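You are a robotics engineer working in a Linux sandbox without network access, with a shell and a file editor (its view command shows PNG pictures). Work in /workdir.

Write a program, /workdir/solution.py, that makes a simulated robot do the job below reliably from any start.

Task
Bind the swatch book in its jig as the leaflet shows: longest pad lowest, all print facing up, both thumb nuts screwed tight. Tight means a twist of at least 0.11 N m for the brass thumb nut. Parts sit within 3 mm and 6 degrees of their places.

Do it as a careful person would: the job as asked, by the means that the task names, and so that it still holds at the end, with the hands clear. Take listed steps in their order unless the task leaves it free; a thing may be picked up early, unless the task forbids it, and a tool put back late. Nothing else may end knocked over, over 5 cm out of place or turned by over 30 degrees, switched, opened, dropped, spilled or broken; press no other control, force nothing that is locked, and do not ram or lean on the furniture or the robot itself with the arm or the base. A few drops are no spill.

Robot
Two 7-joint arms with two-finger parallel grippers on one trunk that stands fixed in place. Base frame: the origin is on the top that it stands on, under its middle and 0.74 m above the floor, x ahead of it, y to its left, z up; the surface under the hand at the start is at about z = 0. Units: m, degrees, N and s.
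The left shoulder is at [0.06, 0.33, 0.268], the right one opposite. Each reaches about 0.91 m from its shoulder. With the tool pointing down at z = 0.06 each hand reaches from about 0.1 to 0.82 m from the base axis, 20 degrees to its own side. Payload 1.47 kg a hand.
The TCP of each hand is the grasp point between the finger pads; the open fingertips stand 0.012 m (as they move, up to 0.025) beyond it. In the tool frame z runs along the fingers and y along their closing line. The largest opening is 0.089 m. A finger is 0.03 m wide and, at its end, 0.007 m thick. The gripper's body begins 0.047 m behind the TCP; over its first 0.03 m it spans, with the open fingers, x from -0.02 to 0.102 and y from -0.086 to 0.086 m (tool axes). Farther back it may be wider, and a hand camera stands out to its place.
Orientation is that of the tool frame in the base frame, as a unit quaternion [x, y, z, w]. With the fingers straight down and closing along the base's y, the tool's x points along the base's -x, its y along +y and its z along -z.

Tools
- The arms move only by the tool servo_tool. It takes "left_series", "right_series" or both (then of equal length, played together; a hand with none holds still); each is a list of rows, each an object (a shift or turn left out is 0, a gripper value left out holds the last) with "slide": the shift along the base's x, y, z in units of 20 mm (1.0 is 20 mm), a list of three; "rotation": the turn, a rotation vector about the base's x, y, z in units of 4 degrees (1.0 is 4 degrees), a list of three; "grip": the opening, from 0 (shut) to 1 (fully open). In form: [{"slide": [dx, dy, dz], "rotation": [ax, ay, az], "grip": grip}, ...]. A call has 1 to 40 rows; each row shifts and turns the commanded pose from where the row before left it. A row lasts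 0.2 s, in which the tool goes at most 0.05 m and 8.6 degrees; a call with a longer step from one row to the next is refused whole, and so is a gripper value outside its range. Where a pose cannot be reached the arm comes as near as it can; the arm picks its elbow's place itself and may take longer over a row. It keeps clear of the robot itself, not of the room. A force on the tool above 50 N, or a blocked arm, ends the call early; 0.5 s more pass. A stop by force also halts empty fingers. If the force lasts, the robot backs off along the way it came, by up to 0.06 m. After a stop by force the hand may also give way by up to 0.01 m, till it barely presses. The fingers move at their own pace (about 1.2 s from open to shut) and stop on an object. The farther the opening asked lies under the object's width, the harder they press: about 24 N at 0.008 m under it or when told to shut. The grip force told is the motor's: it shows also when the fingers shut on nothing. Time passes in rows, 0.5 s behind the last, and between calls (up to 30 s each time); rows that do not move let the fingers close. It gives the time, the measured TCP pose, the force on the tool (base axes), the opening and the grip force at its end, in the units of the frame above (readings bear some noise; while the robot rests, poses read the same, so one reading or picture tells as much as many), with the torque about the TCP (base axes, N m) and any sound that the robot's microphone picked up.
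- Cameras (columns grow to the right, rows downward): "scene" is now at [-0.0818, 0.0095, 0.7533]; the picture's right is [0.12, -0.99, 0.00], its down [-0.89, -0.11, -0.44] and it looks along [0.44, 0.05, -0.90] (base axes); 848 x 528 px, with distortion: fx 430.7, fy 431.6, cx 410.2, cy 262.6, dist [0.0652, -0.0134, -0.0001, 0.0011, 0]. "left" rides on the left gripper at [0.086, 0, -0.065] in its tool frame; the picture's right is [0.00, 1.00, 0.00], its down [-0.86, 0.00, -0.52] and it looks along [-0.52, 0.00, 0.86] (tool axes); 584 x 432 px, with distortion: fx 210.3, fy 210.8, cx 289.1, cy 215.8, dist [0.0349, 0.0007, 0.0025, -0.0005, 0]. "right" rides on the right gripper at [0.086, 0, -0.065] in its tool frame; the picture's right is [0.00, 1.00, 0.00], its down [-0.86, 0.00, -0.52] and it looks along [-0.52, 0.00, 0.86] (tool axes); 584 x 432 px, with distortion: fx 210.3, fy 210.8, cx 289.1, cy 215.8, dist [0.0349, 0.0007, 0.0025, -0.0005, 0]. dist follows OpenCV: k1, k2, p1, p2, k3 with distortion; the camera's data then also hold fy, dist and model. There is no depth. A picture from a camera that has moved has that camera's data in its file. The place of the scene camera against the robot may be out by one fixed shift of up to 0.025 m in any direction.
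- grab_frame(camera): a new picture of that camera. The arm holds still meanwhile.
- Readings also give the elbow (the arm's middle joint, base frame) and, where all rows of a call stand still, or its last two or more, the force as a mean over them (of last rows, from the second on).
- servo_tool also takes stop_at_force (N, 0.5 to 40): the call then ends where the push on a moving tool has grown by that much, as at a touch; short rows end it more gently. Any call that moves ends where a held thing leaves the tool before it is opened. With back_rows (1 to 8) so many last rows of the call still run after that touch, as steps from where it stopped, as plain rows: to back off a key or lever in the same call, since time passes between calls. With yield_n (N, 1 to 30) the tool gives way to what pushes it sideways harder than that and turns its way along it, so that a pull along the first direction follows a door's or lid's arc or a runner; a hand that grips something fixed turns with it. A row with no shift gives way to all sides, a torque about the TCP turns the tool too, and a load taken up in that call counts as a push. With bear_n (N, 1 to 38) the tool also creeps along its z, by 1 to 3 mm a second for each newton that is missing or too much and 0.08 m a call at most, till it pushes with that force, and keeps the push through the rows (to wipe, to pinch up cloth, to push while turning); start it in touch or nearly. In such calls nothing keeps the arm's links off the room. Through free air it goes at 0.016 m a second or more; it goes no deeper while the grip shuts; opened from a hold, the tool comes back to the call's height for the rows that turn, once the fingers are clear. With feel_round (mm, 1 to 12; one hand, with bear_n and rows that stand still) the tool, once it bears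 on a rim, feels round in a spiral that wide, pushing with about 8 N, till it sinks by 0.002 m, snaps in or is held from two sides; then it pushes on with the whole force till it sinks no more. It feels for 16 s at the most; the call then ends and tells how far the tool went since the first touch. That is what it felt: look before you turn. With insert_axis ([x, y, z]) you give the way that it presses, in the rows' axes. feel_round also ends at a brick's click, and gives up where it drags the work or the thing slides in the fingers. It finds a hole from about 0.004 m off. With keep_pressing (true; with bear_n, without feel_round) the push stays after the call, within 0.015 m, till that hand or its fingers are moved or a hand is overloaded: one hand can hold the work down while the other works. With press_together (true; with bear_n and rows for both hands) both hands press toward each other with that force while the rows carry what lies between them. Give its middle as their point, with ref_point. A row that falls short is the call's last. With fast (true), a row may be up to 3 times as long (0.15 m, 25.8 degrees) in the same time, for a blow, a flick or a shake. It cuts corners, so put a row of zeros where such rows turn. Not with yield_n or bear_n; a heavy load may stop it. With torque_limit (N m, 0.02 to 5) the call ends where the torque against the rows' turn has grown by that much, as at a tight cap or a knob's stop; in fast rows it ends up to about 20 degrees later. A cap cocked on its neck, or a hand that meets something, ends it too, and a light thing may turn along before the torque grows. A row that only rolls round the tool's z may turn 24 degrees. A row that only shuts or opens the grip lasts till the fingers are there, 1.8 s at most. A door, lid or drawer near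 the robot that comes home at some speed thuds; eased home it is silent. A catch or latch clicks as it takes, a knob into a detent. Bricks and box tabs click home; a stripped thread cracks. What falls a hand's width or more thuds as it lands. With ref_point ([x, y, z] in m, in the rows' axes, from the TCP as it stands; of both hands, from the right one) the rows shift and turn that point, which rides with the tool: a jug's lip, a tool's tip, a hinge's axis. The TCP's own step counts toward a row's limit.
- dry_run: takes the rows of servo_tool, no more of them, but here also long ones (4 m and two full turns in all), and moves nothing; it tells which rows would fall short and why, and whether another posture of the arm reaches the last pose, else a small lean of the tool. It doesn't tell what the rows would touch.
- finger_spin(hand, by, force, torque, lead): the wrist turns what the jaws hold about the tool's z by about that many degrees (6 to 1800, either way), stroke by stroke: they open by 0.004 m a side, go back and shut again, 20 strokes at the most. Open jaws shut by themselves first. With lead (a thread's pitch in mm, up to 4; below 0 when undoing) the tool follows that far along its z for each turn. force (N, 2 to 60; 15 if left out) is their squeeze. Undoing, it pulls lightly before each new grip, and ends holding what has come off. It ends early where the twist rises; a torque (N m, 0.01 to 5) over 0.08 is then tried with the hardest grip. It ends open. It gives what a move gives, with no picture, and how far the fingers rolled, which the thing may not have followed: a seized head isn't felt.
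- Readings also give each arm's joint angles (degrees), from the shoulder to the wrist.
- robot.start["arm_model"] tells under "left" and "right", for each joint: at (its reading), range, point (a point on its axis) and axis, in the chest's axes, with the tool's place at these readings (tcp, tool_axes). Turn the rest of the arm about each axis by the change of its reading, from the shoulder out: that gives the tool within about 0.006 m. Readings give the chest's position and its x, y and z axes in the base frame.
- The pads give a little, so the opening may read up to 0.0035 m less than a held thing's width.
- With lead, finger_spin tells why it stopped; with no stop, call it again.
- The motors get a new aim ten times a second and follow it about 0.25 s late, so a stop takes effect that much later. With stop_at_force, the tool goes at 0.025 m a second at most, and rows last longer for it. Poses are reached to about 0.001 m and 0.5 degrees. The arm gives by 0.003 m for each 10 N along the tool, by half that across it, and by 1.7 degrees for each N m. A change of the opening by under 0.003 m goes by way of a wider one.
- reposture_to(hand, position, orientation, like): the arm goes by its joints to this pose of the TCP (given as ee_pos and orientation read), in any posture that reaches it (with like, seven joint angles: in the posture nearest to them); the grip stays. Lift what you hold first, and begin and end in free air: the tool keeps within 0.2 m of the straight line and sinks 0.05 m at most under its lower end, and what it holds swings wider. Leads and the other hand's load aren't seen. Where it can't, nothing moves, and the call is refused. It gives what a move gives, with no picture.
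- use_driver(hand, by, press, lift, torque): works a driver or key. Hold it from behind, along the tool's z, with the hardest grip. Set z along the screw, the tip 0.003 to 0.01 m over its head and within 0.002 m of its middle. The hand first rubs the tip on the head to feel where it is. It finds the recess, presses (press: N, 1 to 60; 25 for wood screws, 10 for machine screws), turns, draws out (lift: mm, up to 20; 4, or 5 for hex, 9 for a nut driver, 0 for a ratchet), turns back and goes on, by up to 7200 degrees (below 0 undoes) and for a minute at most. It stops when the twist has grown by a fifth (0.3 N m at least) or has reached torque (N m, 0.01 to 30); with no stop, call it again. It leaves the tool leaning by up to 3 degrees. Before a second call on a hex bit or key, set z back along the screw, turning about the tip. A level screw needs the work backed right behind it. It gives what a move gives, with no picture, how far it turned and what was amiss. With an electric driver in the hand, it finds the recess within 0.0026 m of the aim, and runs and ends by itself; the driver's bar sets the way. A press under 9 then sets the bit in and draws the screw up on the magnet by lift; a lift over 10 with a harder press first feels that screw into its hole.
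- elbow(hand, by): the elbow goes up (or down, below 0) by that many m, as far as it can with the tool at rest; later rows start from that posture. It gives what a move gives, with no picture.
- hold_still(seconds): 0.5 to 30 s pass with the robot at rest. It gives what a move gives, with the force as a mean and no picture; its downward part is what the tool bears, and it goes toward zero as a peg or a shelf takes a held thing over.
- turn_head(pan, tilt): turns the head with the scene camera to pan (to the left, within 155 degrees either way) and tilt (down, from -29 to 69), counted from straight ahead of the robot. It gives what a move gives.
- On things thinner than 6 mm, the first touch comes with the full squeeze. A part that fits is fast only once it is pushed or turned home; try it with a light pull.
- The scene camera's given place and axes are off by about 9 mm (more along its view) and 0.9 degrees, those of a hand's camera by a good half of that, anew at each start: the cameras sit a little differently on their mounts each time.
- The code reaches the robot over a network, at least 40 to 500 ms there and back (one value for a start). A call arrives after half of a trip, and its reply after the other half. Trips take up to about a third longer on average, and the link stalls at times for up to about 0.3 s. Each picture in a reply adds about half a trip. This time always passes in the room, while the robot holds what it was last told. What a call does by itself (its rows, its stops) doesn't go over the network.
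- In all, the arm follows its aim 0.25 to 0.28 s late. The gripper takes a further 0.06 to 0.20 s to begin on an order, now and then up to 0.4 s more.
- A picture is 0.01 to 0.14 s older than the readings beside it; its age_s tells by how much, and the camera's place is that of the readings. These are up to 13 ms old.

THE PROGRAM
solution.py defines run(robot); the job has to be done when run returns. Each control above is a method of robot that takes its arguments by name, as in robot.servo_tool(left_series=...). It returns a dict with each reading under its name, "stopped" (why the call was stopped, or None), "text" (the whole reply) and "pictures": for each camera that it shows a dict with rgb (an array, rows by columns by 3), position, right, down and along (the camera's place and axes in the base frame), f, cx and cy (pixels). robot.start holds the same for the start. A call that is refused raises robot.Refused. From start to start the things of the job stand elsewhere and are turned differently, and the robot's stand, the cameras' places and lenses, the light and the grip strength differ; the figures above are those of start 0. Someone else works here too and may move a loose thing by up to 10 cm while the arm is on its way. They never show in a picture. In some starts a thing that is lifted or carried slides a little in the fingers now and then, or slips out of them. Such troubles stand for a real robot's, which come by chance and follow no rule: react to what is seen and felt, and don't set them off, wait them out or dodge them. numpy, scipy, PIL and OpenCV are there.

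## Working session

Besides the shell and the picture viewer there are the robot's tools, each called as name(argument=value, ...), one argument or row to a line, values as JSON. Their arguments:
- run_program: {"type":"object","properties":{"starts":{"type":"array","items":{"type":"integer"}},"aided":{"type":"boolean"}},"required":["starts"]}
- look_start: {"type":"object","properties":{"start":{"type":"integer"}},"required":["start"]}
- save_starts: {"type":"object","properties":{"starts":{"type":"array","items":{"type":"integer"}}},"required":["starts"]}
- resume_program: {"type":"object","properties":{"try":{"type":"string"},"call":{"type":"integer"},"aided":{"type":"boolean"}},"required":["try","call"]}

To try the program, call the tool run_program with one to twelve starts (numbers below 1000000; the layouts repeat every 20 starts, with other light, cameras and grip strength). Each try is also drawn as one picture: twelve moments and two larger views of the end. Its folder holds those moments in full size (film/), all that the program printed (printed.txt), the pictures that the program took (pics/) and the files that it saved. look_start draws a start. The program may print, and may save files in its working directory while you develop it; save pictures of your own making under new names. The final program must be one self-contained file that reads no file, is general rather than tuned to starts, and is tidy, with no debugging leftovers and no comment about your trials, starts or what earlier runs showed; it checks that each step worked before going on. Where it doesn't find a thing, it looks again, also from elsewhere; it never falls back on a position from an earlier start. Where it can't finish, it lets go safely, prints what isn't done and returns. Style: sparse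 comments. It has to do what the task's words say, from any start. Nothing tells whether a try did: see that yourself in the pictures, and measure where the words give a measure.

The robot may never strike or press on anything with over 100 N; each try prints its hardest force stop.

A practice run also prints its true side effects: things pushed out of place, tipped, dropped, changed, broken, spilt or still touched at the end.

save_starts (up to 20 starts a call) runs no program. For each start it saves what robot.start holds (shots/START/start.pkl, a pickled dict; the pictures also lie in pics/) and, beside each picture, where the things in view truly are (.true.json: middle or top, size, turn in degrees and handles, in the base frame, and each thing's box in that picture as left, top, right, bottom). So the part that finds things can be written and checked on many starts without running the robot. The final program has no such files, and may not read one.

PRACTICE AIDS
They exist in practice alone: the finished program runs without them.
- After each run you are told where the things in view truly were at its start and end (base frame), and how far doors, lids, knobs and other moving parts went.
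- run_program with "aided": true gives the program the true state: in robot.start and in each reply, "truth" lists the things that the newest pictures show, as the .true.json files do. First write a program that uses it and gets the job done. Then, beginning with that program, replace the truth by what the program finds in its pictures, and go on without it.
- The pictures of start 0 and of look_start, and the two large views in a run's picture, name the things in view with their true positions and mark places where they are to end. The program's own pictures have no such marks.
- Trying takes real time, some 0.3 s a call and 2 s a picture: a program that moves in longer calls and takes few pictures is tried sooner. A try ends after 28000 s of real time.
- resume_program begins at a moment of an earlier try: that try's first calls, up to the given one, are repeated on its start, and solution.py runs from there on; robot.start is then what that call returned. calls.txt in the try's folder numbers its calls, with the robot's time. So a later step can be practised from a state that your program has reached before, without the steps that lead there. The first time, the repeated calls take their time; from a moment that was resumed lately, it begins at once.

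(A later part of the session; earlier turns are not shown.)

```bash
cd /workdir; sed -n 720,990p src/3_job.py
```

```text
    def nut_places(self, views):
        """Where the rays to brass patches meet at a height at which a nut can rest; a pictured nut is higher."""
        heights, places = np.arange(0, 0.065, 0.001), []
        sightings = [[ray_to(view, seen, heights) for seen in self.loose_nuts(view)] for view in views]
        for first, second in combinations(sightings, 2):
            for a, b in product(first, second):
                gaps = np.linalg.norm(a - b, axis=1)
                place = (a + b)[gaps.argmin()] / 2
                resting = 0.001 < -self.lack(place[None]) < (0.012 if place[0] > 0.52 else 0.026)
                if gaps.min() < 0.004 and resting and all(distance(place, other) > 0.008 for other in places):
                    places.append(place)
        return places

    def examine_nut(self, seen):
        """Measures where a nut is and which way up."""
        arm = self.hands_for(seen.xy, 90)[0]
        views = [self.look_at(arm, seen.xy, 90, LOOK_HEIGHT, WIDE)]
        near = [s for s in self.loose_nuts(views[0]) if distance(s.xy, seen.xy) < 0.14]
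        if not near:
            return None
        xy = max(near, key=lambda s: s.score - 3 * distance(s.xy, seen.xy)).xy
        views += [self.look_at(arm, xy + [0, ahead], 90, 0.09, WIDE) for ahead in (0.02, -0.07)]
        for place in sorted(self.nut_places(views[::-1]), key=lambda place: distance(place, xy))[:4]:
            found = fit_nut(views[1:], place)
            if nut_support(found) < 0.6 and place[2] < 0.016 and self.off_jig(place).any():
                either = fit_one_of_two(views[1:], place)
                found = either if nut_support(either) > 0.7 else found
            log('  nut?', np.round(place * 1e3), np.round(found.pose[:3, 3] * 1e3, 1), round(bearing(found.pose[:, 2])), round(tilt_of(found.pose)), brief(found))  #D
            T, view = found.pose, views[2]
            on_print = T[2, 3] > self.jig[2, 3] + self.stack + 0.003
            if nut_support(found) > (0.42 if on_print else 0.55) and self.lack(T[None, :3, 3]) < 0:
                if tilt_of(T) > 45:
                    yaw = along(bearing(T[:, 2]), bearing(T[:2, 3] - arm.base))
                    view = self.look_at(arm, T[:2, 3] + 0.02 * heading(yaw), yaw, 0.09, WIDE)
                T = top_up(view, T)
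                self.hints['thumb nut'] = Sighting(1, T[:2, 3])
                return (level(*T[:2, 3], NUT_HEIGHT / 2, 0) if stands(T) else T), views[2]

    def nut_grasps(self, T, view):
        """Hands and poses for gripping a nut, the roomiest first; close to its base an arm has to lean."""
        on_table = self.off_jig(T[:, 3]).any()
        yaws = range(0, 360, 30) if tilt_of(T) < 45 else bearing(T[:, 2]) + np.arange(0, 360, 90)
        stances = [(0, offset) for offset in (0, 0.007, -0.007, 0.011, -0.011)] + [(12, 0), (24, 0)] * bool(on_table)
        choices = []
        for arm, yaw, (lean, offset) in product(self.arms, yaws, stances):
            lift = max(-0.0025 if T[2, 2] > 0.7 else -0.004, 0.015 * np.sin(np.radians(lean)) - 0.0055)
            tips = level(*T[:3, 3], yaw) @ pose((offset, 0, lift), (0, lean, 0))
            grasp = backed(tips @ FLIP, finger_length(NUT_WIDTH))
            body = apply(backed(grasp, 0.04), grid((0.02, 0.10), (-0.04, 0.04), 0.01))
            fingers = fingertips(grasp, NUT_WIDTH, 0.034)
            if self.lack(np.vstack([body, fingers])) > -0.0005:
                continue
            crowding = 0.1 * sum(self.lack(fingers + [*(0.004 * heading(angle)), 0]) > 0 for angle in range(0, 360, 60))
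            near, far = (clutter(view, beside(tips, *span)).mean() for span in ((0.018, 0.03), (0.03, 0.046)))
            jaws = apply(level(*tips[:3, 3], yaw), grid((-0.015, 0.015), (-0.024, 0.024), 0.003))
            shared = self.things(view, jaws[np.linalg.norm(jaws - T[:3, 3], axis=1) > 0.0135], None).sum() > 2
            crowding += on_table * (2 * near + far + 1.5 * shared)
            camera, wrist = apply(grasp, [[0.1, 0, 0], [0, 0, -0.2]])
            cramped = 0.5 * (ramp(camera[0], 0.44, 0.62) + ramp(distance(camera, clear_of_robot(camera)), 0, 0.15))
            cramped += 1.5 * ramp(distance(wrist, arm.base), 0.225, 0.17) + ramp(distance(wrist, arm.base), 0.56, 0.7)
            cramped += 0.5 * ramp(abs(arm.roll(grasp)), 150, 175)
            tried = sum(abs(wrap(2 * (yaw - yaw_of(other)))) < 70 for other in self.balked)
            useful = offset == 0 if T[2, 2] > 0.7 else can_tip(inv(grasp) @ T)
            choices.append((arm.effort(grasp) + crowding + cramped + 0.008 * lean + 10 * abs(offset) + tried
                            + 0.7 * (on_table and not useful), arm, grasp))
        choices.sort(key=lambda choice: choice[0])
        first = choices and choices[0][1]
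        return [c[1:] for c in choices if c[1] is first][:10] + [c[1:] for c in choices if c[1] is not first][:6]

    def free_nut(self, T, view):
        """Draws a nut out of a corner in which the fingers have no room."""
        rim = apply(T, rings(NUT_PROFILE))[:, 2]
        lane = grid((0.011, 0.045), (-0.007, 0.007))

        def cost(yaw):
            points = apply(level(*T[:3, 3], yaw), lane)
            steps = self.ground(points) - rim.min()
            remote = distance(points[-1], clear_of_robot(points[-1])) + max(0, points[-1, 0] - 0.48)
            return clutter(view, points).mean() + 3 * np.mean((steps > 0.003) | (steps < -0.015)) + 10 * remote

        yaw = min(range(0, 360, 15), key=cost)
        spot = level(*(T[:2, 3] - 0.006 * heading(yaw)), rim.max(), along(yaw, 45))
        self.slide(self.hands_for(T[:2, 3], yaw_of(spot))[0], 'thumb nut', spot, 0.035 * heading(yaw))

    def pick_nut(self, T, view):
        """Grips a nut and gives the hand and the nut's pose in it, or nothing where it first had to be slid."""
        for arm, grasp in self.nut_grasps(T, view) if len(self.balked) < 2 else ():
            if arm.parked:
                self.look_at(arm, T[:2, 3], yaw_of(grasp))
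            if arm.reaches(*arm.route(backed(grasp, 0.08)), grasp):
                break
        else:
            return self.free_nut(T, view)
        log('  nut grasp', arm.side, round(yaw_of(grasp)), round(tilt_of(grasp)), np.round((inv(grasp) @ T)[0, 3] * 1e3), np.round((inv(grasp) @ T)[:3, 2], 1))  #D
        self.balked.append(grasp)
        arm.travel(backed(grasp, 0.08), grip=NARROW)
        for above in (0.025, 0.012, 0.0):
            if not arm.move(backed(grasp, above), step=0.005, stop_at_force=5) and arm.pose[2, 3] > grasp[2, 3] + 0.002:
                raise Setback('the hand met something at the thumb nut')
            if stands(T):
                found = fit_upright([arm.look()], nut_edges, T)
                show('  nut', found)  #D
                if nut_support(found) > 0.45 and distance(found.pose[:, 3], T[:, 3]) < 0.005:
                    grasp, T = pose((*(found.pose - T)[:2, 3], 0)) @ grasp, found.pose
                elif above > 0.02:
                    raise Setback('the thumb nut has moved')
        held = inv(arm.pose) @ (level(*T[:3, 3], yaw_of(grasp)) if stands(T) else T)
        held[1, 3] = 0
        arm.grip(SHUT)
        if not NUT_HEIGHT - 0.002 < arm.gap < NUT_WIDTH + 0.0025:
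            arm.grip(NARROW)
            raise Setback('the thumb nut was not gripped')
        self.carried, self.balked = (arm, grasp, NARROW), []
        return arm, held

    def carrying_height(self, xy):
        return TRAVEL_HEIGHT - 0.045 * ramp(np.linalg.norm(self.off_jig(xy)), 0.03, 0.07)

    def set_down(self, arm, held, view):
        """Puts a nut on bare table; where the grasp allows it, the wrist tips it over by a quarter turn."""
        pitches = [pose(turn=(0, angle, 0)) for angle in np.linspace(0, 60 * can_tip(held), 3)]
        tool = arm.aim @ pitches[-1]
        lowest = min(fingertips(tool, NUT_WIDTH)[:, 2].min(), apply(tool @ held, rings(NUT_PROFILE))[:, 2].min())
        start = apply(tool @ held, [0, 0, 0])[:2]
        hand = np.array([[*(0.055 * heading(a)), -z] for z in np.linspace(0.06, 0.22, 5) for a in range(0, 360, 30)])
        choices = []
        for xy in map(np.array, product(np.arange(0.21, 0.46, 0.03), start[1] + np.arange(-0.18, 0.19, 0.03))):
            crowding = clutter(view, rings([(radius, 0.004) for radius in (0.01, 0.02, 0.03, 0.04)]) + [*xy, 0]).mean()
            cramped = ramp(np.linalg.norm(self.off_jig(xy)), 0.06, 0.03) + ramp(distance(xy, arm.base), 0.3, 0.24)
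            for turn in range(0, 360, 30):
                place = level(*xy, 0.001, turn) @ pose((*-start, -lowest)) @ tool
                wrist = apply(place, [0, 0, -0.25])
                struck = ((self.ground(apply(place, hand)) > 0) & (apply(place, hand)[:, 2] < 0.07)).any()
                awkward = ramp(abs(distance(wrist, arm.base) - 0.38), 0.13, 0.2)
                awkward += ramp(max(wrist[0], apply(place, [0.1, 0, 0])[0]), 0.46, 0.52)
                cost = distance(xy, start) + 3 * crowding + cramped + struck + awkward + 0.002 * abs(arm.roll(place))
                choices.append((cost, place))
        for _, place in sorted(choices, key=lambda choice: choice[0])[:20]:
            above = [raised(place @ inv(pitches[-1]) @ pitch, 0.03) for pitch in pitches]
            way = arm.route(above[0], self.carrying_height) + above[1:] + [raised(place, 0.012)]
            if arm.reaches(*way, place):
                break
        else:
            raise Setback('there is no place to turn the thumb nut over')
        log('  set down', np.round(place[:3, 3], 3), round(yaw_of(place)), round(tilt_of(place)), round(_, 2))  #D
        if arm.move(*way, step=0.02):
            arm.move(place, step=0.003, stop_at_force=4)
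        self.check_hold(arm, 'thumb nut', NUT_HEIGHT)
        log('  put', np.round((arm.pose - place)[:3, 3] * 1e3, 1), arm.joints)  #D
        self.carried = None
        self.hints['thumb nut'] = Sighting(1, apply(place @ held, [0, 0, 0])[:2])
        arm.grip(NARROW)
        arm.move(*above[::-1], raised(above[0], 0.03))

    def take_nut(self):
        """Takes up a nut, top up and in the middle of the fingers; one that has fallen is first stood on the table."""
        for _ in range(8):
            T, view = self.search('thumb nut', self.loose_nuts, self.examine_nut)
            picked = self.pick_nut(T, view)
            if not picked:
                continue
            arm, held = picked
            if stands(T) and abs(held[0, 3]) < 0.004:
                return arm, held
            self.set_down(arm, held, view)
        raise Setback('the thumb nut could not be stood up')

    def post(self, arm, side):
        return self.jigs[arm] @ pose((0, side * HOLE_SIDE, POST_LENGTH))

    def put_nut(self, side):
        """Sets a nut on the tip of its post."""
        arm, held = self.take_nut()
        self.screwers[side] = arm
        held = held @ pose((0, 0, -NUT_HEIGHT / 2))
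        at = lambda x, z: post @ pose((x, 0, z)) @ inv(held)
        for turn in (0, -50, 50, -90):
            post = self.post(arm, side) @ pose(turn=(0, 0, turn))
            if arm.reaches(*arm.route(at(-0.012, 0.02), self.carrying_height), at(0, 0)):
                break
        arm.move(*arm.route(at(-0.012, 0.02), self.carrying_height), step=0.02)
        view = arm.look()
        self.check_hold(arm, 'thumb nut', NUT_WIDTH)
        found = fit_upright([view], post_edges, post, 0.001, reaches=FINE[2:])
        log('  post', np.round((inv(post) @ found.pose)[:2, 3] * 1e3, 2), brief(found))  #D
        if found.support.get('posts', 0) > 0.6:
            post = found.pose
        for z in (0.01, 0.006, 0.003, -0.003):
            arm.move(at(0, z), step=0.01 if z > 0 else 0.001)
            self.check_hold(arm, 'thumb nut', NUT_WIDTH)
        # A nut that has caught must not be lifted again: it would take the book along.
        log('  nut depth', np.round((inv(post) @ arm.pose @ held)[:3, 3] * 1e3, 2), arm.force)  #D
        if (post - arm.pose @ held)[2, 3] < 0.0018 and not arm.feel_in():
            raise Setback('the thumb nut did not go onto its post')
        log('  nut depth', np.round((inv(post) @ arm.pose @ held)[:3, 3] * 1e3, 2), arm.force)  #D
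        self.carried = None
        self.hints['thumb nut'] = Sighting(1, post[:2, 3], 0)
        if tilt_of(arm.pose) > 3:
            arm.grip(NARROW)
            arm.move(backed(arm.aim, 0.03))

    def nut_gap(self, side):
        """How far a nut on that post stands above the front cover, if there is one."""
        arm = self.screwers[side]
        post = self.post(arm, side)
        view = self.look_at(arm, post[:2, 3], yaw_of(post), TRAVEL_HEIGHT, WIDE)
        seat = raised(post, self.stack - POST_LENGTH + NUT_HEIGHT / 2)
        found = best_of((fit_upright([view], nut_edges, raised(seat, gap), 0.0003, 0.004) for gap in (0, 0.004)),
                        nut_support, 0.8)
        log('  nut gap', np.round((inv(seat) @ found.pose)[:3, 3] * 1e3, 2), brief(found))  #D
        if nut_support(found) > 0.55 and distance(found.pose[:, 3], post[:, 3]) < 0.003:
            return found.pose[2, 3] - seat[2, 3]

    def screw(self, side, torque, calls):
        """Turns a nut till the twist rises to the torque; gives the degrees that took, or nothing."""
        arm, rolled = self.screwers[side], 0
        post = self.post(arm, side)
        lowest = self.jigs[arm][2, 3] + self.stack + finger_length(NUT_WIDTH) + 0.0045
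        if distance(arm.aim[:, 3], post[:, 3]) > 0.005 or arm.aim[2, 3] > lowest + 0.015:
            self.go(arm, upright(post[:2, 3], lowest + 0.018, yaw_of(post)), grip=NARROW)
            arm.move(upright(post[:2, 3], lowest, yaw_of(post)), step=0.005, stop_at_force=5)
        for _ in range(calls):
            rolled += arm.spin(900, torque=torque, lead=PITCH)
            if arm.stopped:
                break
            arm.move(upright(post[:2, 3], max(lowest, arm.aim[2, 3]), yaw_of(arm.aim)))
        risen = 'rose' in (arm.stopped or '')
        arm.rise(grip=NARROW)
        return rolled if risen else None

    def fasten(self, side):
        if side not in self.screwers or self.nut_gap(side) is None:
            self.put_nut(side)
        rolled = self.screw(side, SNUG, 5)
        if rolled is None:
            raise Setback('the thumb nut did not take hold')
        if rolled < 0.75 * 360 * THREAD_LENGTH / PITCH:
            gap = self.nut_gap(side)
            if gap is None or gap > 0.003:
                raise Setback('the thumb nut is not screwed down')
        self.hints.pop('thumb nut', None)
        self.fastened.add(side)

    def tighten(self, side):
        if self.screw(side, TIGHT, 1) is None and self.screw(side, SNUG, 1) is None:
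            raise Setback('the thumb nut did not become tight')
        self.tight.add(side)

    def run(self):
        try:
            self.attempt(self.find_jig, tries=2)
            for plate in PLATES:
                self.attempt(self.bind, plate)
            self.attempt(self.square_book)
            for side in (-1, 1):
                self.attempt(self.fasten, side)
            for side in (1, -1):
                self.attempt(self.tighten, side, tries=2)
            print('The swatch book is bound and both thumb nuts are tight.')
        except Setback as trouble:
            missing = [f'placing the {plate.name}' for plate in PLATES[len(self.bound):]]
            missing += [f'tightening {2 - len(self.tight)} of the 2 thumb nuts']
            print(f'Stopped: {trouble}. Not done: {", ".join(missing)}.')
        for arm in self.arms:
            arm.park()


def run(robot):
    Job(robot).run()
```

```bash
cd /workdir; cat src/2_arm.py; cat dev/debug.py; cat dev/util.py; cat dev/mkres.py
```

```text
FLIP = pose(turn=(180, 0, 0))
CAMERA = pose((0.086, 0, -0.065), Rotation.from_euler('xyz', (-31.12, 0, 90), degrees=True).as_rotvec(degrees=True))
WIDE, OPEN, NARROW, SHUT = 1.0, 0.82, 0.38, 0.0
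TRAVEL_HEIGHT = 0.10
FINGER = np.array([[side * x, y, z] for side in (-1, 1) for x, y, z in
                   ((0.015, -0.001, 0.001), (0.015, 0.008, 0.001), (0.02, -0.004, -0.075), (0.02, 0.02, -0.075))])
KEEP_OUT = [((0.06, 0.33), 0.225), ((0.06, -0.33), 0.225), ((0, 0), 0.19)]
NUDGES = np.array([length * heading(angle) for length in np.arange(0, 0.35, 0.003) for angle in range(-90, 91, 10)])


def upright(xy, z, yaw):
    """The tool with its fingers down and its camera towards yaw."""
    return level(*xy[:2], z, yaw) @ FLIP


def raised(T, height):
    return pose((0, 0, height)) @ T


def clear_of_robot(xy):
    """The nearest place that is not too close to the arms' bases or the trunk for a hand that points down."""
    spots = np.asarray(xy[:2]) + NUDGES
    free = np.all([np.linalg.norm(spots - centre, axis=1) >= room for centre, room in KEEP_OUT], axis=0)
    return spots[free.argmax()]


def finger_length(gap):
    """How far the fingertips stand beyond the TCP at this opening."""
    return np.interp(gap, [0, 0.016, 0.027, 0.044, 0.058, 0.067, 0.076, 0.089],
                     [0.0245, 0.0254, 0.0253, 0.0238, 0.0217, 0.0197, 0.0169, 0.0123])


def fingertips(T, *gaps):
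    """Points on the ends of both fingers at these openings."""
    return apply(T, [[x, side * (gap / 2 + y), finger_length(gap)]
                     for gap, side, x, y in product(gaps, (-1, 1), np.linspace(-0.015, 0.015, 7), (0, 0.004, 0.008))])


def backed(T, length):
    return T @ pose((0, 0, -length))


def spiral(T, press):
    """A way that circles out from a pose while pressing down a little, so that a hole finds over a ledge."""
    return [pose((*(0.0014 * k / 16 * heading(45 * k)), -press)) @ T for k in range(17)]


class Arm:
    """pose is where the tool is; aim is the commanded pose, about which it scatters from move to move."""

    def __init__(self, robot, side):
        self.robot, self.side = robot, side
        self.sign = 1 if side == 'left' else -1
        self.base = np.array([0.06, 0.33 * self.sign])
        self.mount, self.bias = np.eye(4), np.zeros(3)
        self.parked, self.stance = False, None
        self.note(robot.start)

    def note(self, reply, expected=None):
        self.pose = pose(reply[self.side + '_ee_pos'] + self.bias)
        self.pose[:3, :3] = Rotation.from_quat(reply[self.side + '_orientation']).as_matrix()
        self.gap = reply[self.side + '_finger_gap']
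        self.force = np.array(reply[self.side + '_contact_force'])
        self.joints = reply[self.side + '_joint angles']
        self.stopped = reply['stopped']
        if 'sound' in reply['text'] or self.stopped: log('   ', self.side, reply['time_s'], np.round(self.pose[:3, 3], 4), self.force, [l[:110] for l in reply['text'].split('\n') if l.startswith(('sound', 'stopped'))])  #D
        if expected is None or self.stopped or np.abs(self.pose - expected).max() > 0.015:
            self.aim, self.readings = self.pose.copy(), 1
        else:
            miss = (self.pose - expected)[:3, 3]
            fresh = np.linalg.norm((expected - self.aim)[:3, 3]) > 0.025 or np.abs(miss).max() > 0.002
            self.readings = 1.3 if fresh else min(self.readings + 1, 4)
            self.aim = pose(miss / self.readings) @ expected

    def look(self):
        view = View(self.robot.grab_frame(camera=self.side)['pictures'][self.side], self.mount)
        seen = view.given @ inv(CAMERA)
        change = 0.6 * (seen - self.pose)[:3, 3]
        self.bias = self.bias + change
        self.pose = seen
        self.aim[:3, 3] += change
        self.aim[:3, :3] = seen[:3, :3]
        for side in (-1, 1):
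            view.hide(apply(seen, (FINGER + [0, self.gap / 2, finger_length(self.gap)]) * [1, side, 1]))
        return view

    def roll(self, T):
        """The wrist's turn against the plane of the arm."""
        return wrap(yaw_of(T) - bearing(T[:2, 3] - self.base))

    def effort(self, T):
        return distance(T[:, 3], self.base) + 0.1 * ramp(abs(self.roll(T)), 120, 170)

    def rows(self, way, step, turn_step=8):
        rows = []
        for a, b in zip([self.aim, *way], way):
            shift, turn = b[:3, 3] - a[:3, 3], turn_of(b @ inv(a))
            count = int(np.ceil(max(np.linalg.norm(shift) / step, np.linalg.norm(turn) / turn_step, 1e-6)))
            rows += [{'slide': (shift / count / 0.02).tolist(), 'rotation': (turn / count / 4).tolist()}] * count
        return rows

    def servo(self, rows, **options):
        return self.robot.servo_tool(**{self.side + '_series': rows}, **options)

    def move(self, *way, step=0.03, grip=None, **limits):
        """Goes through the poses in straight lines; tells whether it got to the end."""
        rows = self.rows(way, step) + [{}]
        if grip is not None:
            rows[0] = dict(rows[0], grip=grip)
        for first in range(0, len(rows), 40):
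            reply = self.servo(rows[first:first + 40], **limits)
            if reply['stopped']:
                break
        self.note(reply, way[-1])
        self.parked = False
        if not self.stopped and np.abs(self.pose - way[-1])[:3, 3].max() > 0.004: log('    SHORT', self.side, np.round(way[-1][:3, 3], 3), np.round((self.pose - way[-1])[:3, 3], 4), self.joints)  #D
        return not self.stopped and np.linalg.norm((self.pose - way[-1])[:3, 3]) < 0.008

    def rise(self, z=TRAVEL_HEIGHT, **options):
        self.move(raised(self.aim, max(0, z - self.aim[2, 3])), **options)

    def grip(self, opening):
        self.note(self.servo([{'grip': opening}]), self.aim)

    def feel_in(self):
        """Bears down and feels round for a hole; tells whether that came to a stop."""
        self.note(self.servo([{}] * 3, bear_n=8, feel_round=3, insert_axis=[0, 0, -1]))
        return bool(self.stopped)

    def spin(self, by, **options):
        reply = self.robot.finger_spin(hand=self.side, by=by, **options)
        self.note(reply)
        log('  spin', options, reply['fingers rolled'], np.round(self.pose[:3, 3], 4), self.gap)  #D
        return reply['fingers rolled']

    def reaches(self, *way):
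        rows = self.rows(way, 0.2, 60)
        text = self.robot.dry_run(**{self.side + '_series': rows})['text']
        if not text.startswith('every'): log('    dry', self.side, np.round(way[-1][:3, 3], 3), round(yaw_of(way[-1])), text[:140])  #D
        return text.startswith('every row is in reach')

    def route(self, target, floor=lambda xy: TRAVEL_HEIGHT):
        """Up, across around the robot's bases without winding the wrist over its stop, and down to the target."""
        start = self.aim
        first, last = (floor(T[:2, 3]) - T[2, 3] for T in (start, target))
        way = [raised(start, first)] if first > 0.005 else []
        winding = self.roll(target) - self.roll(start)
        count = int(max(distance(start[:, 3], target[:, 3]) / 0.04, abs(winding) / 24))
        for share in np.linspace(0, 1, count + 2)[1:-1]:
            xy = clear_of_robot(start[:2, 3] + share * (target[:2, 3] - start[:2, 3]))
            yaw = self.roll(start) + share * winding + bearing(xy - self.base)
            way.append(upright(xy, floor(xy) - (1 - share) * min(first, 0) - share * min(last, 0), yaw))
        return way + ([raised(target, last)] if last > 0.005 else []) + [target]

    def travel(self, target, **options):
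        return self.move(*self.route(target), step=0.045, **options)

    def unfold(self, azimuth, radius, z, roll):
        """Goes by the joints to a pose in free air, with the elbow up."""
        if self.aim[2, 3] < 0.23 or self.aim[0, 3] > 0.42:
            xy = clear_of_robot([min(self.aim[0, 3], 0.40), self.aim[1, 3]])
            self.travel(upright(xy, max(0.24, self.aim[2, 3]), yaw_of(self.aim)))
        target = upright(self.base + radius * heading(azimuth), z, azimuth + roll)
        like = [float(angle) for angle in (-self.sign * azimuth, 0, 0, 130, 0, 50, self.sign * roll)]
        orientation = Rotation.from_matrix(target[:3, :3]).as_quat().tolist()
        try:
            self.note(self.robot.reposture_to(hand=self.side, position=target[:3, 3].tolist(),
                                              orientation=orientation, like=like))
        except self.robot.Refused:
            log('    REFUSED', self.side, like, self.joints)  #D
            self.travel(target)
        self.parked = False

    def lay_level(self, short, z):
        """Points the hand at the other arm, camera up, so far short of the midline."""
        self.stance = upright((0.39, 0.17 * self.sign), z, -90 * self.sign)
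        self.unfold(0, 0.33, 0.24, self.roll(self.stance))
        self.move(*self.route(self.stance), self.stance @ pose((0.17 - short, 0, 0), (0, 90, 0)), step=0.02)
        log('  level', self.side, np.round(self.pose[:3, 3], 3), self.joints)  #D

    def stand_up(self):
        if self.stance is not None:
            self.move(backed(self.aim, 0.05), self.stance, step=0.02)
            self.stance = None

    def park(self):
        if not self.parked:
            self.stand_up()
            self.unfold(60 * self.sign, 0.40, 0.30, 60)
            self.parked = True


np.set_printoptions(suppress=True, linewidth=220)
def log(*a):
    with open('log.txt', 'a') as f: f.write(" ".join(map(str, a)) + "\n")
def brief(F): return ' '.join(f'{k[:2]}{v:.2f}' for k, v in F.support.items())
def show(name, F):
    log(name, np.round(F.pose[:3, 3] * 1e3, 1), np.round(turn_of(inv(level(0, 0, 0, yaw_of(F.pose))) @ F.pose)[:2], 1), round(yaw_of(F.pose), 1), brief(F))
import json,sys,glob,os,time,pickle
sys.path.insert(0,'/workdir/dev')
from mont import mont
for _f in sorted(glob.glob('/workdir/src/*.py')): exec(open(_f).read())
exec(open("/workdir/dev/debug.py").read()); log=print
np.set_printoptions(suppress=True,linewidth=200,precision=2)
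def pic(path,m=np.eye(4)):
    d=json.load(open(path.replace('.png','.json')));d['rgb']=cv2.imread(path)[...,::-1].copy();return View(d,m)
def drawfit(v,edges,T,sc=2,box=None):
    im=cv2.resize(v.rgb[...,::-1].copy(),None,fx=sc,fy=sc,interpolation=cv2.INTER_CUBIC)
    for e in edges:
        for p,q,f in zip(v.project(apply(T,e.points)),e.pixels,e.found):
            cv2.circle(im,tuple(np.round((p+.5)*sc-.5).astype(int).tolist()),0 if sc<4 else 1,(0,255,0),-1)
            if f: cv2.circle(im,tuple(np.round((q+.5)*sc-.5).astype(int).tolist()),0 if sc<4 else 1,(0,0,255),-1)
    if box is not None: im=im[box[1]*sc:box[3]*sc,box[0]*sc:box[2]*sc]
    return im
import re
def runinfo(d):
    t=open(d+('/log.txt' if os.path.exists(d+'/log.txt') else '/printed.txt')).read()
    M,J={},{}
    for m in re.finditer(r'jig (left|right) \[(.*?)\] \[.*?\] ([-\d.]+).*\n  mount \[(.*?)\] \[(.*?)\]',t):
        p=np.array(m[2].split(),float)/1e3
        J[m[1]]=level(*p,float(m[3])); M[m[1]]=pose(np.array(m[4].split(),float)/1e3,np.array(m[5].split(),float))
    return M,J
def pics(d):
    M,J=runinfo(d)
    for f in sorted(glob.glob(d+'/pics/*.png')):
        side=f.split('_')[-1][:-4]
        if side=='scene': continue
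        j=json.load(open(f[:-4]+'.json'))
        G=pose(j['position']);G[:3,:3]=np.array([j['right'],j['down'],j['along']]).T
        yield f,side,G@inv(CAMERA),M.get(side,np.eye(4)),J.get(side)
def callof(d,n):
    """call number of picture n"""
    ps=[int(os.path.basename(f)[:3]) for f in sorted(glob.glob(d+'/pics/*.png')) if not os.path.basename(f).startswith('000')]
    cs=[l.split() for l in open(d+'/calls.txt') if 'grab_frame' in l]
    return cs[ps.index(n)][:2]
# mkres.py run nbound x y yaw [stop] : a dev tail that resumes with the state of that run
import sys; sys.path.insert(0,'/workdir/dev')
from util import *
d,n=sys.argv[1],int(sys.argv[2]); x,y,yaw=map(float,sys.argv[3:6]); last=int(sys.argv[6]) if len(sys.argv)>6 else n+1
M,J=runinfo(d)
open('dev/res.py','w').write(f'''

def run(robot):
    job = Job(robot)
    M, J = {dict((k,v.tolist()) for k,v in M.items())}, {dict((k,v.tolist()) for k,v in J.items())}
    for arm in reversed(job.arms):
        arm.mount, job.jigs[arm] = np.array(M[arm.side]), np.array(J[arm.side])
        arm.parked = arm.pose[2, 3] > 0.28
        log('jig', arm.side, np.round(job.jigs[arm][:3, 3] * 1e3, 2), '[0 0]', round(yaw_of(job.jigs[arm]), 2)); log('  mount', np.round(arm.mount[:3, 3] * 1e3, 2), np.round(turn_of(arm.mount), 2))
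    job.bound = PLATES[:{n}]
    job.hints[PLATES[{n}].name] = Sighting(1, np.array([{x}, {y}]), {yaw})
    job.views = [job.arms[0].look()]
    for plate in PLATES[{n}:{last}]:
        try: job.attempt(job.bind, plate, tries=2)
        except Setback: return
''')
```

```bash
cd /workdir; cat src/1_vision.py
```

```text
"""Binds the swatch book: six pads and the front cover go on the posts, then both thumb nuts are screwed tight."""
from collections import namedtuple
from functools import cached_property
from itertools import combinations, product

import cv2
import numpy as np
from numpy.linalg import inv
from scipy.optimize import linprog
from scipy.spatial.transform import Rotation

# A plate's frame lies on its top face midway between the holes; x points to the near end.
Plate = namedtuple('Plate', 'name length thickness hue saturation')
PLATES = [
    Plate('purple pad', 0.204, 0.0045, 270, 0.34),
    Plate('blue pad', 0.185, 0.0045, 215, 0.56),
    Plate('green pad', 0.166, 0.0045, 151, 0.38),
    Plate('yellow pad', 0.147, 0.0045, 42, 0.56),
    Plate('orange pad', 0.128, 0.0045, 19, 0.56),
    Plate('pink pad', 0.109, 0.0045, 340, 0.24),
    Plate('front cover', 0.090, 0.003, 219, 0.35),
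]
BACK_COVER = Plate('back cover', 0.210, 0.003, 219, 0.35)
WIDTH, HOLE_INSET, HOLE_SIDE, HOLE_RADIUS = 0.058, 0.016, 0.019, 0.0032
REST_TOP, BACK_COVER_TOP, POST_LENGTH = 0.012, 0.011, 0.037
POST_TIP = [(0.0025, -0.007), (0.0025, -0.0008), (0.0017, 0.0)]
NUT_HEIGHT, NUT_WIDTH = 0.013, 0.0165
# A nut's frame lies in its middle; z points to its closed top.
NUT_PROFILE = [(0.0082, -0.0065), (0.0082, 0.0057), (0.0074, 0.0065)]


def pose(shift=(0, 0, 0), turn=(0, 0, 0)):
    """A 4x4 pose from a shift in m and a rotation vector in degrees."""
    T = np.eye(4)
    T[:3, :3] = Rotation.from_rotvec(turn, degrees=True).as_matrix()
    T[:3, 3] = shift
    return T


def level(x, y, z, yaw):
    return pose((x, y, z), (0, 0, yaw))


def apply(T, points):
    return np.asarray(points, float) @ T[:3, :3].T + T[:3, 3]


def turn_of(T):
    return Rotation.from_matrix(T[:3, :3]).as_rotvec(degrees=True)


def bearing(vector):
    return np.degrees(np.arctan2(vector[1], vector[0]))


def yaw_of(T):
    return bearing(T[:, 0])


def tilt_of(T):
    return np.degrees(np.arccos(min(1.0, abs(T[2, 2]))))


def wrap(angle):
    return (angle + 180) % 360 - 180


def heading(angle):
    return np.array([np.cos(np.radians(angle)), np.sin(np.radians(angle))])


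def distance(a, b):
    return np.linalg.norm(np.subtract(a[:2], b[:2]))


def ramp(value, low, high):
    return np.clip((value - low) / (high - low), 0, 1)


def middle_of(plate):
    return np.array([HOLE_INSET - plate.length / 2, 0, 0])


def corners_of(plate):
    tail = HOLE_INSET - plate.length
    return np.array([[x, y * WIDTH / 2, 0] for x, y in ((HOLE_INSET, -1), (HOLE_INSET, 1), (tail, 1), (tail, -1))])


def sample(image, pixels):
    pixels = pixels.astype(np.float32)
    return cv2.remap(image, pixels[..., 0], pixels[..., 1], cv2.INTER_LINEAR, borderMode=cv2.BORDER_REPLICATE)


class View:
    """A picture and its camera; mount is the camera's true pose against the one that the robot gives."""

    def __init__(self, picture, mount=np.eye(4)):
        self.rgb = picture['rgb']
        self.clear = np.ones(self.rgb.shape[:2], np.uint8)
        self.size = np.array(self.rgb.shape[1::-1])
        self.given = pose(picture['position'])
        u, _, vt = np.linalg.svd(np.array([picture['right'], picture['down'], picture['along']], float).T)
        self.given[:3, :3] = u @ vt
        self.camera = self.given @ mount
        self.focal = np.array([picture['f'], picture.get('fy', picture['f'])])
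        self.centre = np.array([picture['cx'], picture['cy']])
        self.dist = np.array(picture.get('dist', np.zeros(5)), float)
        self.likenesses = {}

    def project(self, points):
        c = (np.asarray(points) - self.camera[:3, 3]) @ self.camera[:3, :3]
        x, y = (np.clip(c[..., i] / np.maximum(c[..., 2], 1e-3), -1.7, 1.7) for i in (0, 1))
        k1, k2, p1, p2, k3 = self.dist
        r2 = x * x + y * y
        gain = 1 + r2 * (k1 + r2 * (k2 + r2 * k3))
        bent = np.stack([x * gain + 2 * p1 * x * y + p2 * (r2 + 2 * x * x),
                         y * gain + p1 * (r2 + 2 * y * y) + 2 * p2 * x * y], -1)
        return bent * self.focal + self.centre

    def straighten(self, pixels):
        bent = (np.asarray(pixels, float).reshape(-1, 1, 2) - self.centre) / self.focal
        return cv2.undistortPoints(bent, np.eye(3), self.dist).reshape(-1, 2)

    def on_plane(self, pixels, z):
        xy = self.straighten(pixels)
        rays = np.c_[xy, np.ones(len(xy))] @ self.camera[:3, :3].T
        return self.camera[:3, 3] + rays * ((z - self.camera[2, 3]) / np.minimum(rays[:, 2], -1e-3))[:, None]

    def shows(self, pixels, margin=4):
        return np.all((pixels > margin) & (pixels < self.size - 1 - margin), axis=-1)

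    def hide(self, solid):
        cv2.fillConvexPoly(self.clear, cv2.convexHull(self.project(solid).round().astype(np.int32)), 0)

    @cached_property
    def colour(self):
        """The picture scaled so that the table is white."""
        image = cv2.GaussianBlur(self.rgb.astype(np.float32), (0, 0), 0.6)
        some = image[::4, ::4].reshape(-1, 3)
        some = some[some.mean(1) >= np.percentile(some.mean(1), 55)]
        white = np.ones(3)
        for limit in (0.22, 0.1, 0.06):
            ratio = some / white + 1e-6
            tint = np.ptp(ratio, axis=1) / ratio.mean(1)
            white = np.median(some[tint <= max(limit, np.percentile(tint, 20))], axis=0)
        return (image / np.maximum(white, 1)).astype(np.float32)

    @cached_property
    def hsv(self):
        return cv2.split(cv2.cvtColor(self.colour, cv2.COLOR_RGB2HSV))

    @cached_property
    def gold(self):
        return self.colour[..., :2].mean(2, keepdims=True) - self.colour[..., 2:]

    @cached_property
    def brass(self):
        hue, saturation, _ = self.hsv
        return (ramp(abs(wrap(hue - 41)), 22, 12) * ramp(saturation, 0.12, 0.36)).astype(np.float32)

    def likeness(self, plate):
        """How much each pixel has the plate's colour, from 0 to 1."""
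        if plate not in self.likenesses:
            hue, saturation, value = self.hsv
            like = ramp(abs(wrap(hue - plate.hue)), 20, 9) * ramp(saturation / plate.saturation, 0.5, 0.8)
            if 'cover' in plate.name:
                like *= ramp(saturation, 0.54, 0.46) * ramp(value, 0.75, 0.65)
            elif 'blue' in plate.name:
                like *= ramp(saturation, 0.36, 0.48)
            self.likenesses[plate] = like.astype(np.float32)
        return self.likenesses[plate]


# Points of a model, where their edges lie in the picture, the outward normals there, and whether each was found.
Edges = namedtuple('Edges', 'points pixels normals found group')


def trace(image, like, pixels, normals, reach, contrast=0.9):
    """The likeliest edge along each normal: sharper than a shadow's, with the thing's colour inside and not outside."""
    steps = np.arange(-reach - 3.5, reach + 3.6, 0.5)
    lines = pixels[:, None] + steps[:, None] * normals[:, None]
    profile = sample(image, lines).reshape(*lines.shape[:2], -1)
    alike = sample(like, lines)
    change = profile[:, 7:-5] - profile[:, 5:-7]
    slope = np.linalg.norm(change, axis=2)
    before, here, after = slope[:, :-2], slope[:, 1:-1], slope[:, 2:]
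    sharp = np.linalg.norm(change[:, 1:-1] - (profile[:, 12:-2] - profile[:, 2:-12]) / 5, axis=2)
    inner, outer, steps = alike[:, 2:-12], alike[:, 12:-2], steps[7:-7]
    score = sharp * ((here >= before) & (here > after) & (here > 0.015)) * (0.1 + inner) * (1 - contrast * outer)
    best = np.arange(len(pixels)), (score / (1 + (steps / (2 * reach)) ** 2)).argmax(1)
    bend = np.minimum(before[best] - 2 * here[best] + after[best], -1e-6)
    offset = steps[best[1]] + np.clip(0.25 * (before[best] - after[best]) / bend, -0.5, 0.5)
    return pixels + offset[:, None] * normals, score[best] > 0


def rim_edges(view, T, plate, points, outward, reach, group, contrast=0.9):
    pixels = view.project(apply(T, points))
    along = view.project(apply(T, points + 1e-4 * np.cross(outward, [0, 0, 1]))) - pixels
    normals = along[:, ::-1] * [1, -1] / np.maximum(np.linalg.norm(along, axis=1, keepdims=True), 1e-9)
    normals *= np.sign(((view.project(apply(T, points + 1e-4 * outward)) - pixels) * normals).sum(1))[:, None]
    keep = view.shows(pixels)
    if not keep.any():
        return []
    image = view.gold if plate == BACK_COVER else view.colour
    measured, found = trace(image, view.likeness(plate), pixels[keep], normals[keep], reach, contrast)
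    return [Edges(points[keep], measured, normals[keep], found, group)]


def plate_edges(view, T, plate, reach, holes=True, fingers=np.inf):
    """The outline and holes of a plate, without what lies between fingers that grip it at that x."""
    eye = apply(inv(T), view.camera[:3, 3])
    corners = corners_of(plate)
    edges = []
    for a, b, group in zip(corners, np.roll(corners, -1, 0), ('head', 'side', 'tail', 'side')):
        if group == 'tail' and 'pad' in plate.name:  # the print runs too close to that edge
            continue
        outward = np.cross(b - a, [0, 0, 1]) / np.linalg.norm(b - a)
        points = a + np.linspace(0.04, 0.96, 30 if group == 'side' else 18)[:, None] * (b - a)
        if group == 'side':
            points = points[abs(points[:, 0] - fingers) > 0.017]
        if (eye - a) @ outward > 0 and plate != BACK_COVER:
            points[:, 2] -= plate.thickness
        contrast = 0.5 if 'cover' in plate.name else 0.9
        edges += rim_edges(view, T, plate, points, np.tile(outward, (len(points), 1)), reach, group, contrast)
    if holes and reach <= 2.5:
        ring = np.array([[*heading(a), 0] for a in range(0, 360, 18)])
        points = np.vstack([[0, side * HOLE_SIDE, 0] + HOLE_RADIUS * ring for side in (-1, 1)])
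        edges += rim_edges(view, T, plate, points, -np.vstack([ring, ring]), min(reach, 1.5), 'holes', 0.0)
    return edges


def rings(profile):
    return np.array([[*(radius * heading(a)), z] for radius, z in profile for a in range(0, 360, 12)])


def brass_edges(view, T, solid, reach, group, whole=False):
    """The silhouette of a convex brass piece, without its foot unless the whole is asked for."""
    flat = view.project(apply(T, solid))
    if not view.shows(flat).all():
        return []
    hull = cv2.convexHull(flat.astype(np.float32), returnPoints=False).ravel()
    foot = (solid[:, 2] == solid[:, 2].min()) & (not whole)
    points, normals = [], []
    for i, j in zip(hull, np.roll(hull, -1)):
        length = np.linalg.norm(flat[j] - flat[i])
        if length < 0.05 or foot[i] and foot[j]:
            continue
        normal = (flat[j] - flat[i])[::-1] * [1, -1] / length
        count = max(1, int(length / 1.5))
        for share in (np.arange(count) + 0.5) / count:
            points.append(solid[i] + share * (solid[j] - solid[i]))
            normals.append(normal * np.sign(normal @ (flat[i] - flat.mean(0))))
    if not points:
        return []
    points, normals = np.array(points), np.array(normals)
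    measured, found = trace(view.gold, view.brass, view.project(apply(T, points)), normals, reach)
    return [Edges(points, measured, normals, found, group)]


def post_edges(view, T, reach, top=(0, 0, 0)):
    return brass_edges(view, T, rings(POST_TIP) + top, reach, 'posts')


def both_posts_edges(view, T, reach):
    return [edges for side in (-1, 1) for edges in post_edges(view, T, reach, [0, side * HOLE_SIDE, POST_LENGTH])]


def jig_edges(view, T, reach):
    posts = both_posts_edges(view, T, reach) if reach <= 4 else []
    return plate_edges(view, T, BACK_COVER, reach, holes=False) + posts


def nut_edges(view, T, reach):
    return brass_edges(view, T, rings(NUT_PROFILE), reach, 'nut')


def whole_nut_edges(view, T, reach):
    return brass_edges(view, T, rings(NUT_PROFILE), reach, 'nut', whole=True)


# support: for each group of edges, the share that lies where the fitted model has it.
Fit = namedtuple('Fit', 'pose support mount')


def fit(views, edges_of, start, slack, reaches, calibrate=False):
    """Moves a model from start, by about slack (m, degrees; own axes), till its edges meet those in the views."""
    mount = inv(views[0].given) @ views[0].camera
    sigma = np.r_[slack, 0.4, 0.4, 0.006, 0.006, 0.01, [1.0] * 3][:14 if calibrate else 8]
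    x = np.zeros(len(sigma))

    def unpack(x):
        v = x * sigma
        moved = mount @ pose(v[8:11], v[11:14]) if calibrate else mount
        for view in views:
            view.camera = view.given @ moved
        return start @ pose(v[:3], v[3:6]), v[6:8], moved

    def misses(x, traced):
        T, swell, _ = unpack(x)
        return np.concatenate([((view.project(apply(T, e.points)) - e.pixels) * e.normals).sum(1)
                               + swell[int(e.group in ('posts', 'holes'))] for view, e in traced])

    for reach in reaches:
        T = unpack(x)[0]
        traced = [(view, e) for view in views for e in edges_of(view, T, reach)]
        if not traced:
            return Fit(start, {}, unpack(0 * x)[2])
        found = np.concatenate([e.found for _, e in traced])
        for scale in (0.6, 0.3, 0.2, 0.2):
            miss = misses(x, traced)
            slopes = np.array([misses(x + step, traced) - miss for step in np.eye(len(x)) * 1e-3]).T / 1e-3
            weights = found / (1 + (miss / (scale * reach)) ** 2) / max(0.8, 0.4 * reach) ** 2
            x = x - np.linalg.solve(slopes.T * weights @ slopes + np.eye(len(x)), slopes.T @ (weights * miss) + x)
    good = found & (abs(misses(x, traced)) < 0.8)
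    groups = np.concatenate([[e.group] * len(e.points) for _, e in traced])
    T, _, moved = unpack(x)
    return Fit(T, {str(g): float(good[groups == g].mean()) for g in np.unique(groups)}, moved)


def outlines(view, mask, z):
    """The outlines of a mask's patches, laid on the plane at height z, each with its pixels."""
    contours, _ = cv2.findContours(mask.astype(np.uint8), cv2.RETR_EXTERNAL, cv2.CHAIN_APPROX_NONE)
    for contour in contours:
        if len(contour) >= 8:
            xy = view.on_plane(contour, z)[:, :2]
            if np.abs(xy).max() < 0.85:
                yield xy.astype(np.float32), contour


# score: 1 for a whole thing of the right size, less for a piece of one.
Sighting = namedtuple('Sighting', 'score xy yaw outline', defaults=[0.0, None])


def trimmed(mask):
    """The mask, and the mask without the spurs that wider and wider brushes do not get into."""
    mask = cv2.morphologyEx(mask, cv2.MORPH_OPEN, np.ones((3, 3)))
    cv2.drawContours(mask, cv2.findContours(mask, cv2.RETR_EXTERNAL, cv2.CHAIN_APPROX_SIMPLE)[0], -1, 1, -1)
    disc = lambda radius: cv2.getStructuringElement(cv2.MORPH_ELLIPSE, (2 * radius + 1,) * 2)
    return [mask & cv2.dilate(cv2.erode(mask, disc(radius)), disc(7 * radius // 4)) for radius in (0, 4, 10)]


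def sight_plates(view, plate, z):
    sightings = []
    for mask in trimmed((view.likeness(plate) > 0.5) * view.clear):
        for xy, contour in outlines(view, mask, z):
            centre, (length, width), yaw = cv2.minAreaRect(xy)
            if length < width:
                length, width, yaw = width, length, yaw + 90
            area = cv2.contourArea(xy)
            if area > 0.12 * plate.length * WIDTH and length < 1.5 * plate.length and width < 2 * WIDTH:
                misfit = abs(length / plate.length - 1) + abs(width / WIDTH - 1) / 2 + (1 - area / (length * width))
                pictured = ramp(centre[0], 0.52, 0.6)  # so far ahead it is more likely a drawing in the leaflet
                sightings.append(Sighting((1 - 0.6 * pictured) / (1 + 2 * misfit), np.array(centre), yaw, contour))
    sightings.sort(key=lambda s: -s.score)
    return [s for i, s in enumerate(sightings) if all(distance(s.xy, other.xy) > 0.025 for other in sightings[:i])]


def poses_from_corners(view, plate, outline):
    """The poses, face up, that would give a plate the four corners of this outline."""
    hull = cv2.convexHull(outline, clockwise=True)
    polygons = (cv2.approxPolyDP(hull, slack, True) for slack in range(2, 999))
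    corners = next(polygon for polygon in polygons if len(polygon) <= 4)
    poses = []
    for first in range(4) if len(corners) == 4 else ():
        seen = np.roll(view.straighten(corners), first, 0)
        solved, turn, shift = cv2.solvePnP(corners_of(plate), seen, np.eye(3), None, flags=cv2.SOLVEPNP_IPPE)
        if solved and np.isfinite(turn).all():
            T = view.camera @ pose(shift.ravel(), np.degrees(turn.ravel()))
            miss = np.abs(view.straighten(view.project(apply(T, corners_of(plate)))) - seen).max()
            if T[2, 2] > 0.4 and -0.04 < T[2, 3] < 0.12 and miss < 0.06:
                poses.append(T)
    return poses


def lettering(view, T, plate):
    """The contrast across the top face near its far end, where the print is; 0 if that is hidden."""
    x, y = np.meshgrid(HOLE_INSET - plate.length + np.arange(0.005, 0.021, 0.0005), np.arange(-0.023, 0.023, 0.0005))
    pixels = view.project(apply(T, np.stack([x, y, 0 * x], -1)))
    if not view.shows(pixels).all() or not sample(view.clear, pixels).all():
        return 0.0
    patch = sample(view.colour, pixels).mean(2) + 1e-3
    log('  print', round(float(np.percentile(abs(patch / cv2.blur(patch, (1, 25)) - 1), 95)), 3))  #D
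    return np.percentile(abs(patch / cv2.blur(patch, (1, 25)) - 1), 95)


def sight_nuts(view):
    """Brass patches of a nut's size; the higher limits of saturation part a nut from wood beside it."""
    _, saturation, _ = view.hsv
    sightings = []
    for limit in (0.0, 0.45, 0.55):
        mask = ((view.brass > 0.7) & (saturation > limit)).astype(np.uint8)
        mask = cv2.morphologyEx(mask, cv2.MORPH_CLOSE, np.ones((3, 3)))
        mask = cv2.morphologyEx(mask, cv2.MORPH_OPEN, np.ones((3, 3))) if limit else mask
        for xy, contour in outlines(view, mask, NUT_HEIGHT / 2):
            centre, sides, _ = cv2.minAreaRect(xy)
            nut_sized = 0.008 < min(sides) < 0.028 and max(sides) < 0.04
            if nut_sized and all(distance(seen.xy, centre) > 0.008 for seen in sightings):
                depth = np.percentile(saturation[cv2.drawContours(np.zeros_like(mask), [contour], 0, 1, -1) > 0], 85)
                score = min(1.0, depth / 0.5) / (1 + 3 * abs(min(sides) / NUT_WIDTH - 1))
                if depth > 0.36:
                    sightings.append(Sighting(score, np.array(centre), 0.0, contour))
    return sorted(sightings, key=lambda s: -s.score)


def ray_to(view, seen, heights):
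    return view.on_plane(seen.outline.mean(0), heights)


def nut_support(found):
    return found.support.get('nut', 0)


def fit_nut(views, middle):
    """The fit of a nut that stands or lies at a place; which end is its top is left open."""
    fits = [fit(views, whole_nut_edges, level(*middle, yaw) @ pose(turn=(0, tilt, 0)),
                [0.003, 0.003, 0.003, 20, 12, 0.01], [6, 4, 4, 2.5, 2, 1.5])
            for yaw, tilt in ((0, 0), (0, 90), (45, 90), (90, 90), (135, 90))]
    return max(fits, key=nut_support)


def fit_one_of_two(views, middle):
    """Two nuts that touch on the table show as one patch; this fits either of them."""
    fits = [fit_nut(views, np.r_[middle[:2] + 0.0075 * heading(angle), NUT_WIDTH / 2]) for angle in range(0, 360, 45)]
    return max(fits, key=lambda found: nut_support(found) - (found.pose[2, 3] > 0.011))


def top_up(view, T):
    """A nut's pose with z towards its closed top, told by whether the end in sight has the dark hole."""
    T = T if apply(inv(T), view.camera[:3, 3])[2] > 0 else T @ pose(turn=(180, 0, 0))
    near = fit([view], whole_nut_edges, T, [0.002, 0.002, 0.002, 1, 1, 0.01], [4, 2.5, 2, 1.5]).pose
    pixels = view.project(apply(near, rings([(0.001, NUT_HEIGHT / 2), (0.0053, NUT_HEIGHT / 2)]))).reshape(2, -1, 2)
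    shades = [sample(image, pixels) for image in (view.hsv[2], view.gold)]
    log('  hole', [round(float(np.median(inner) / np.percentile(outer, 25)), 2) for inner, outer in shades])  #D
    hole = all(np.median(inner) < 0.88 * np.percentile(outer, 25) for inner, outer in shades)
    return T @ pose(turn=(180 * hole, 0, 0))
```

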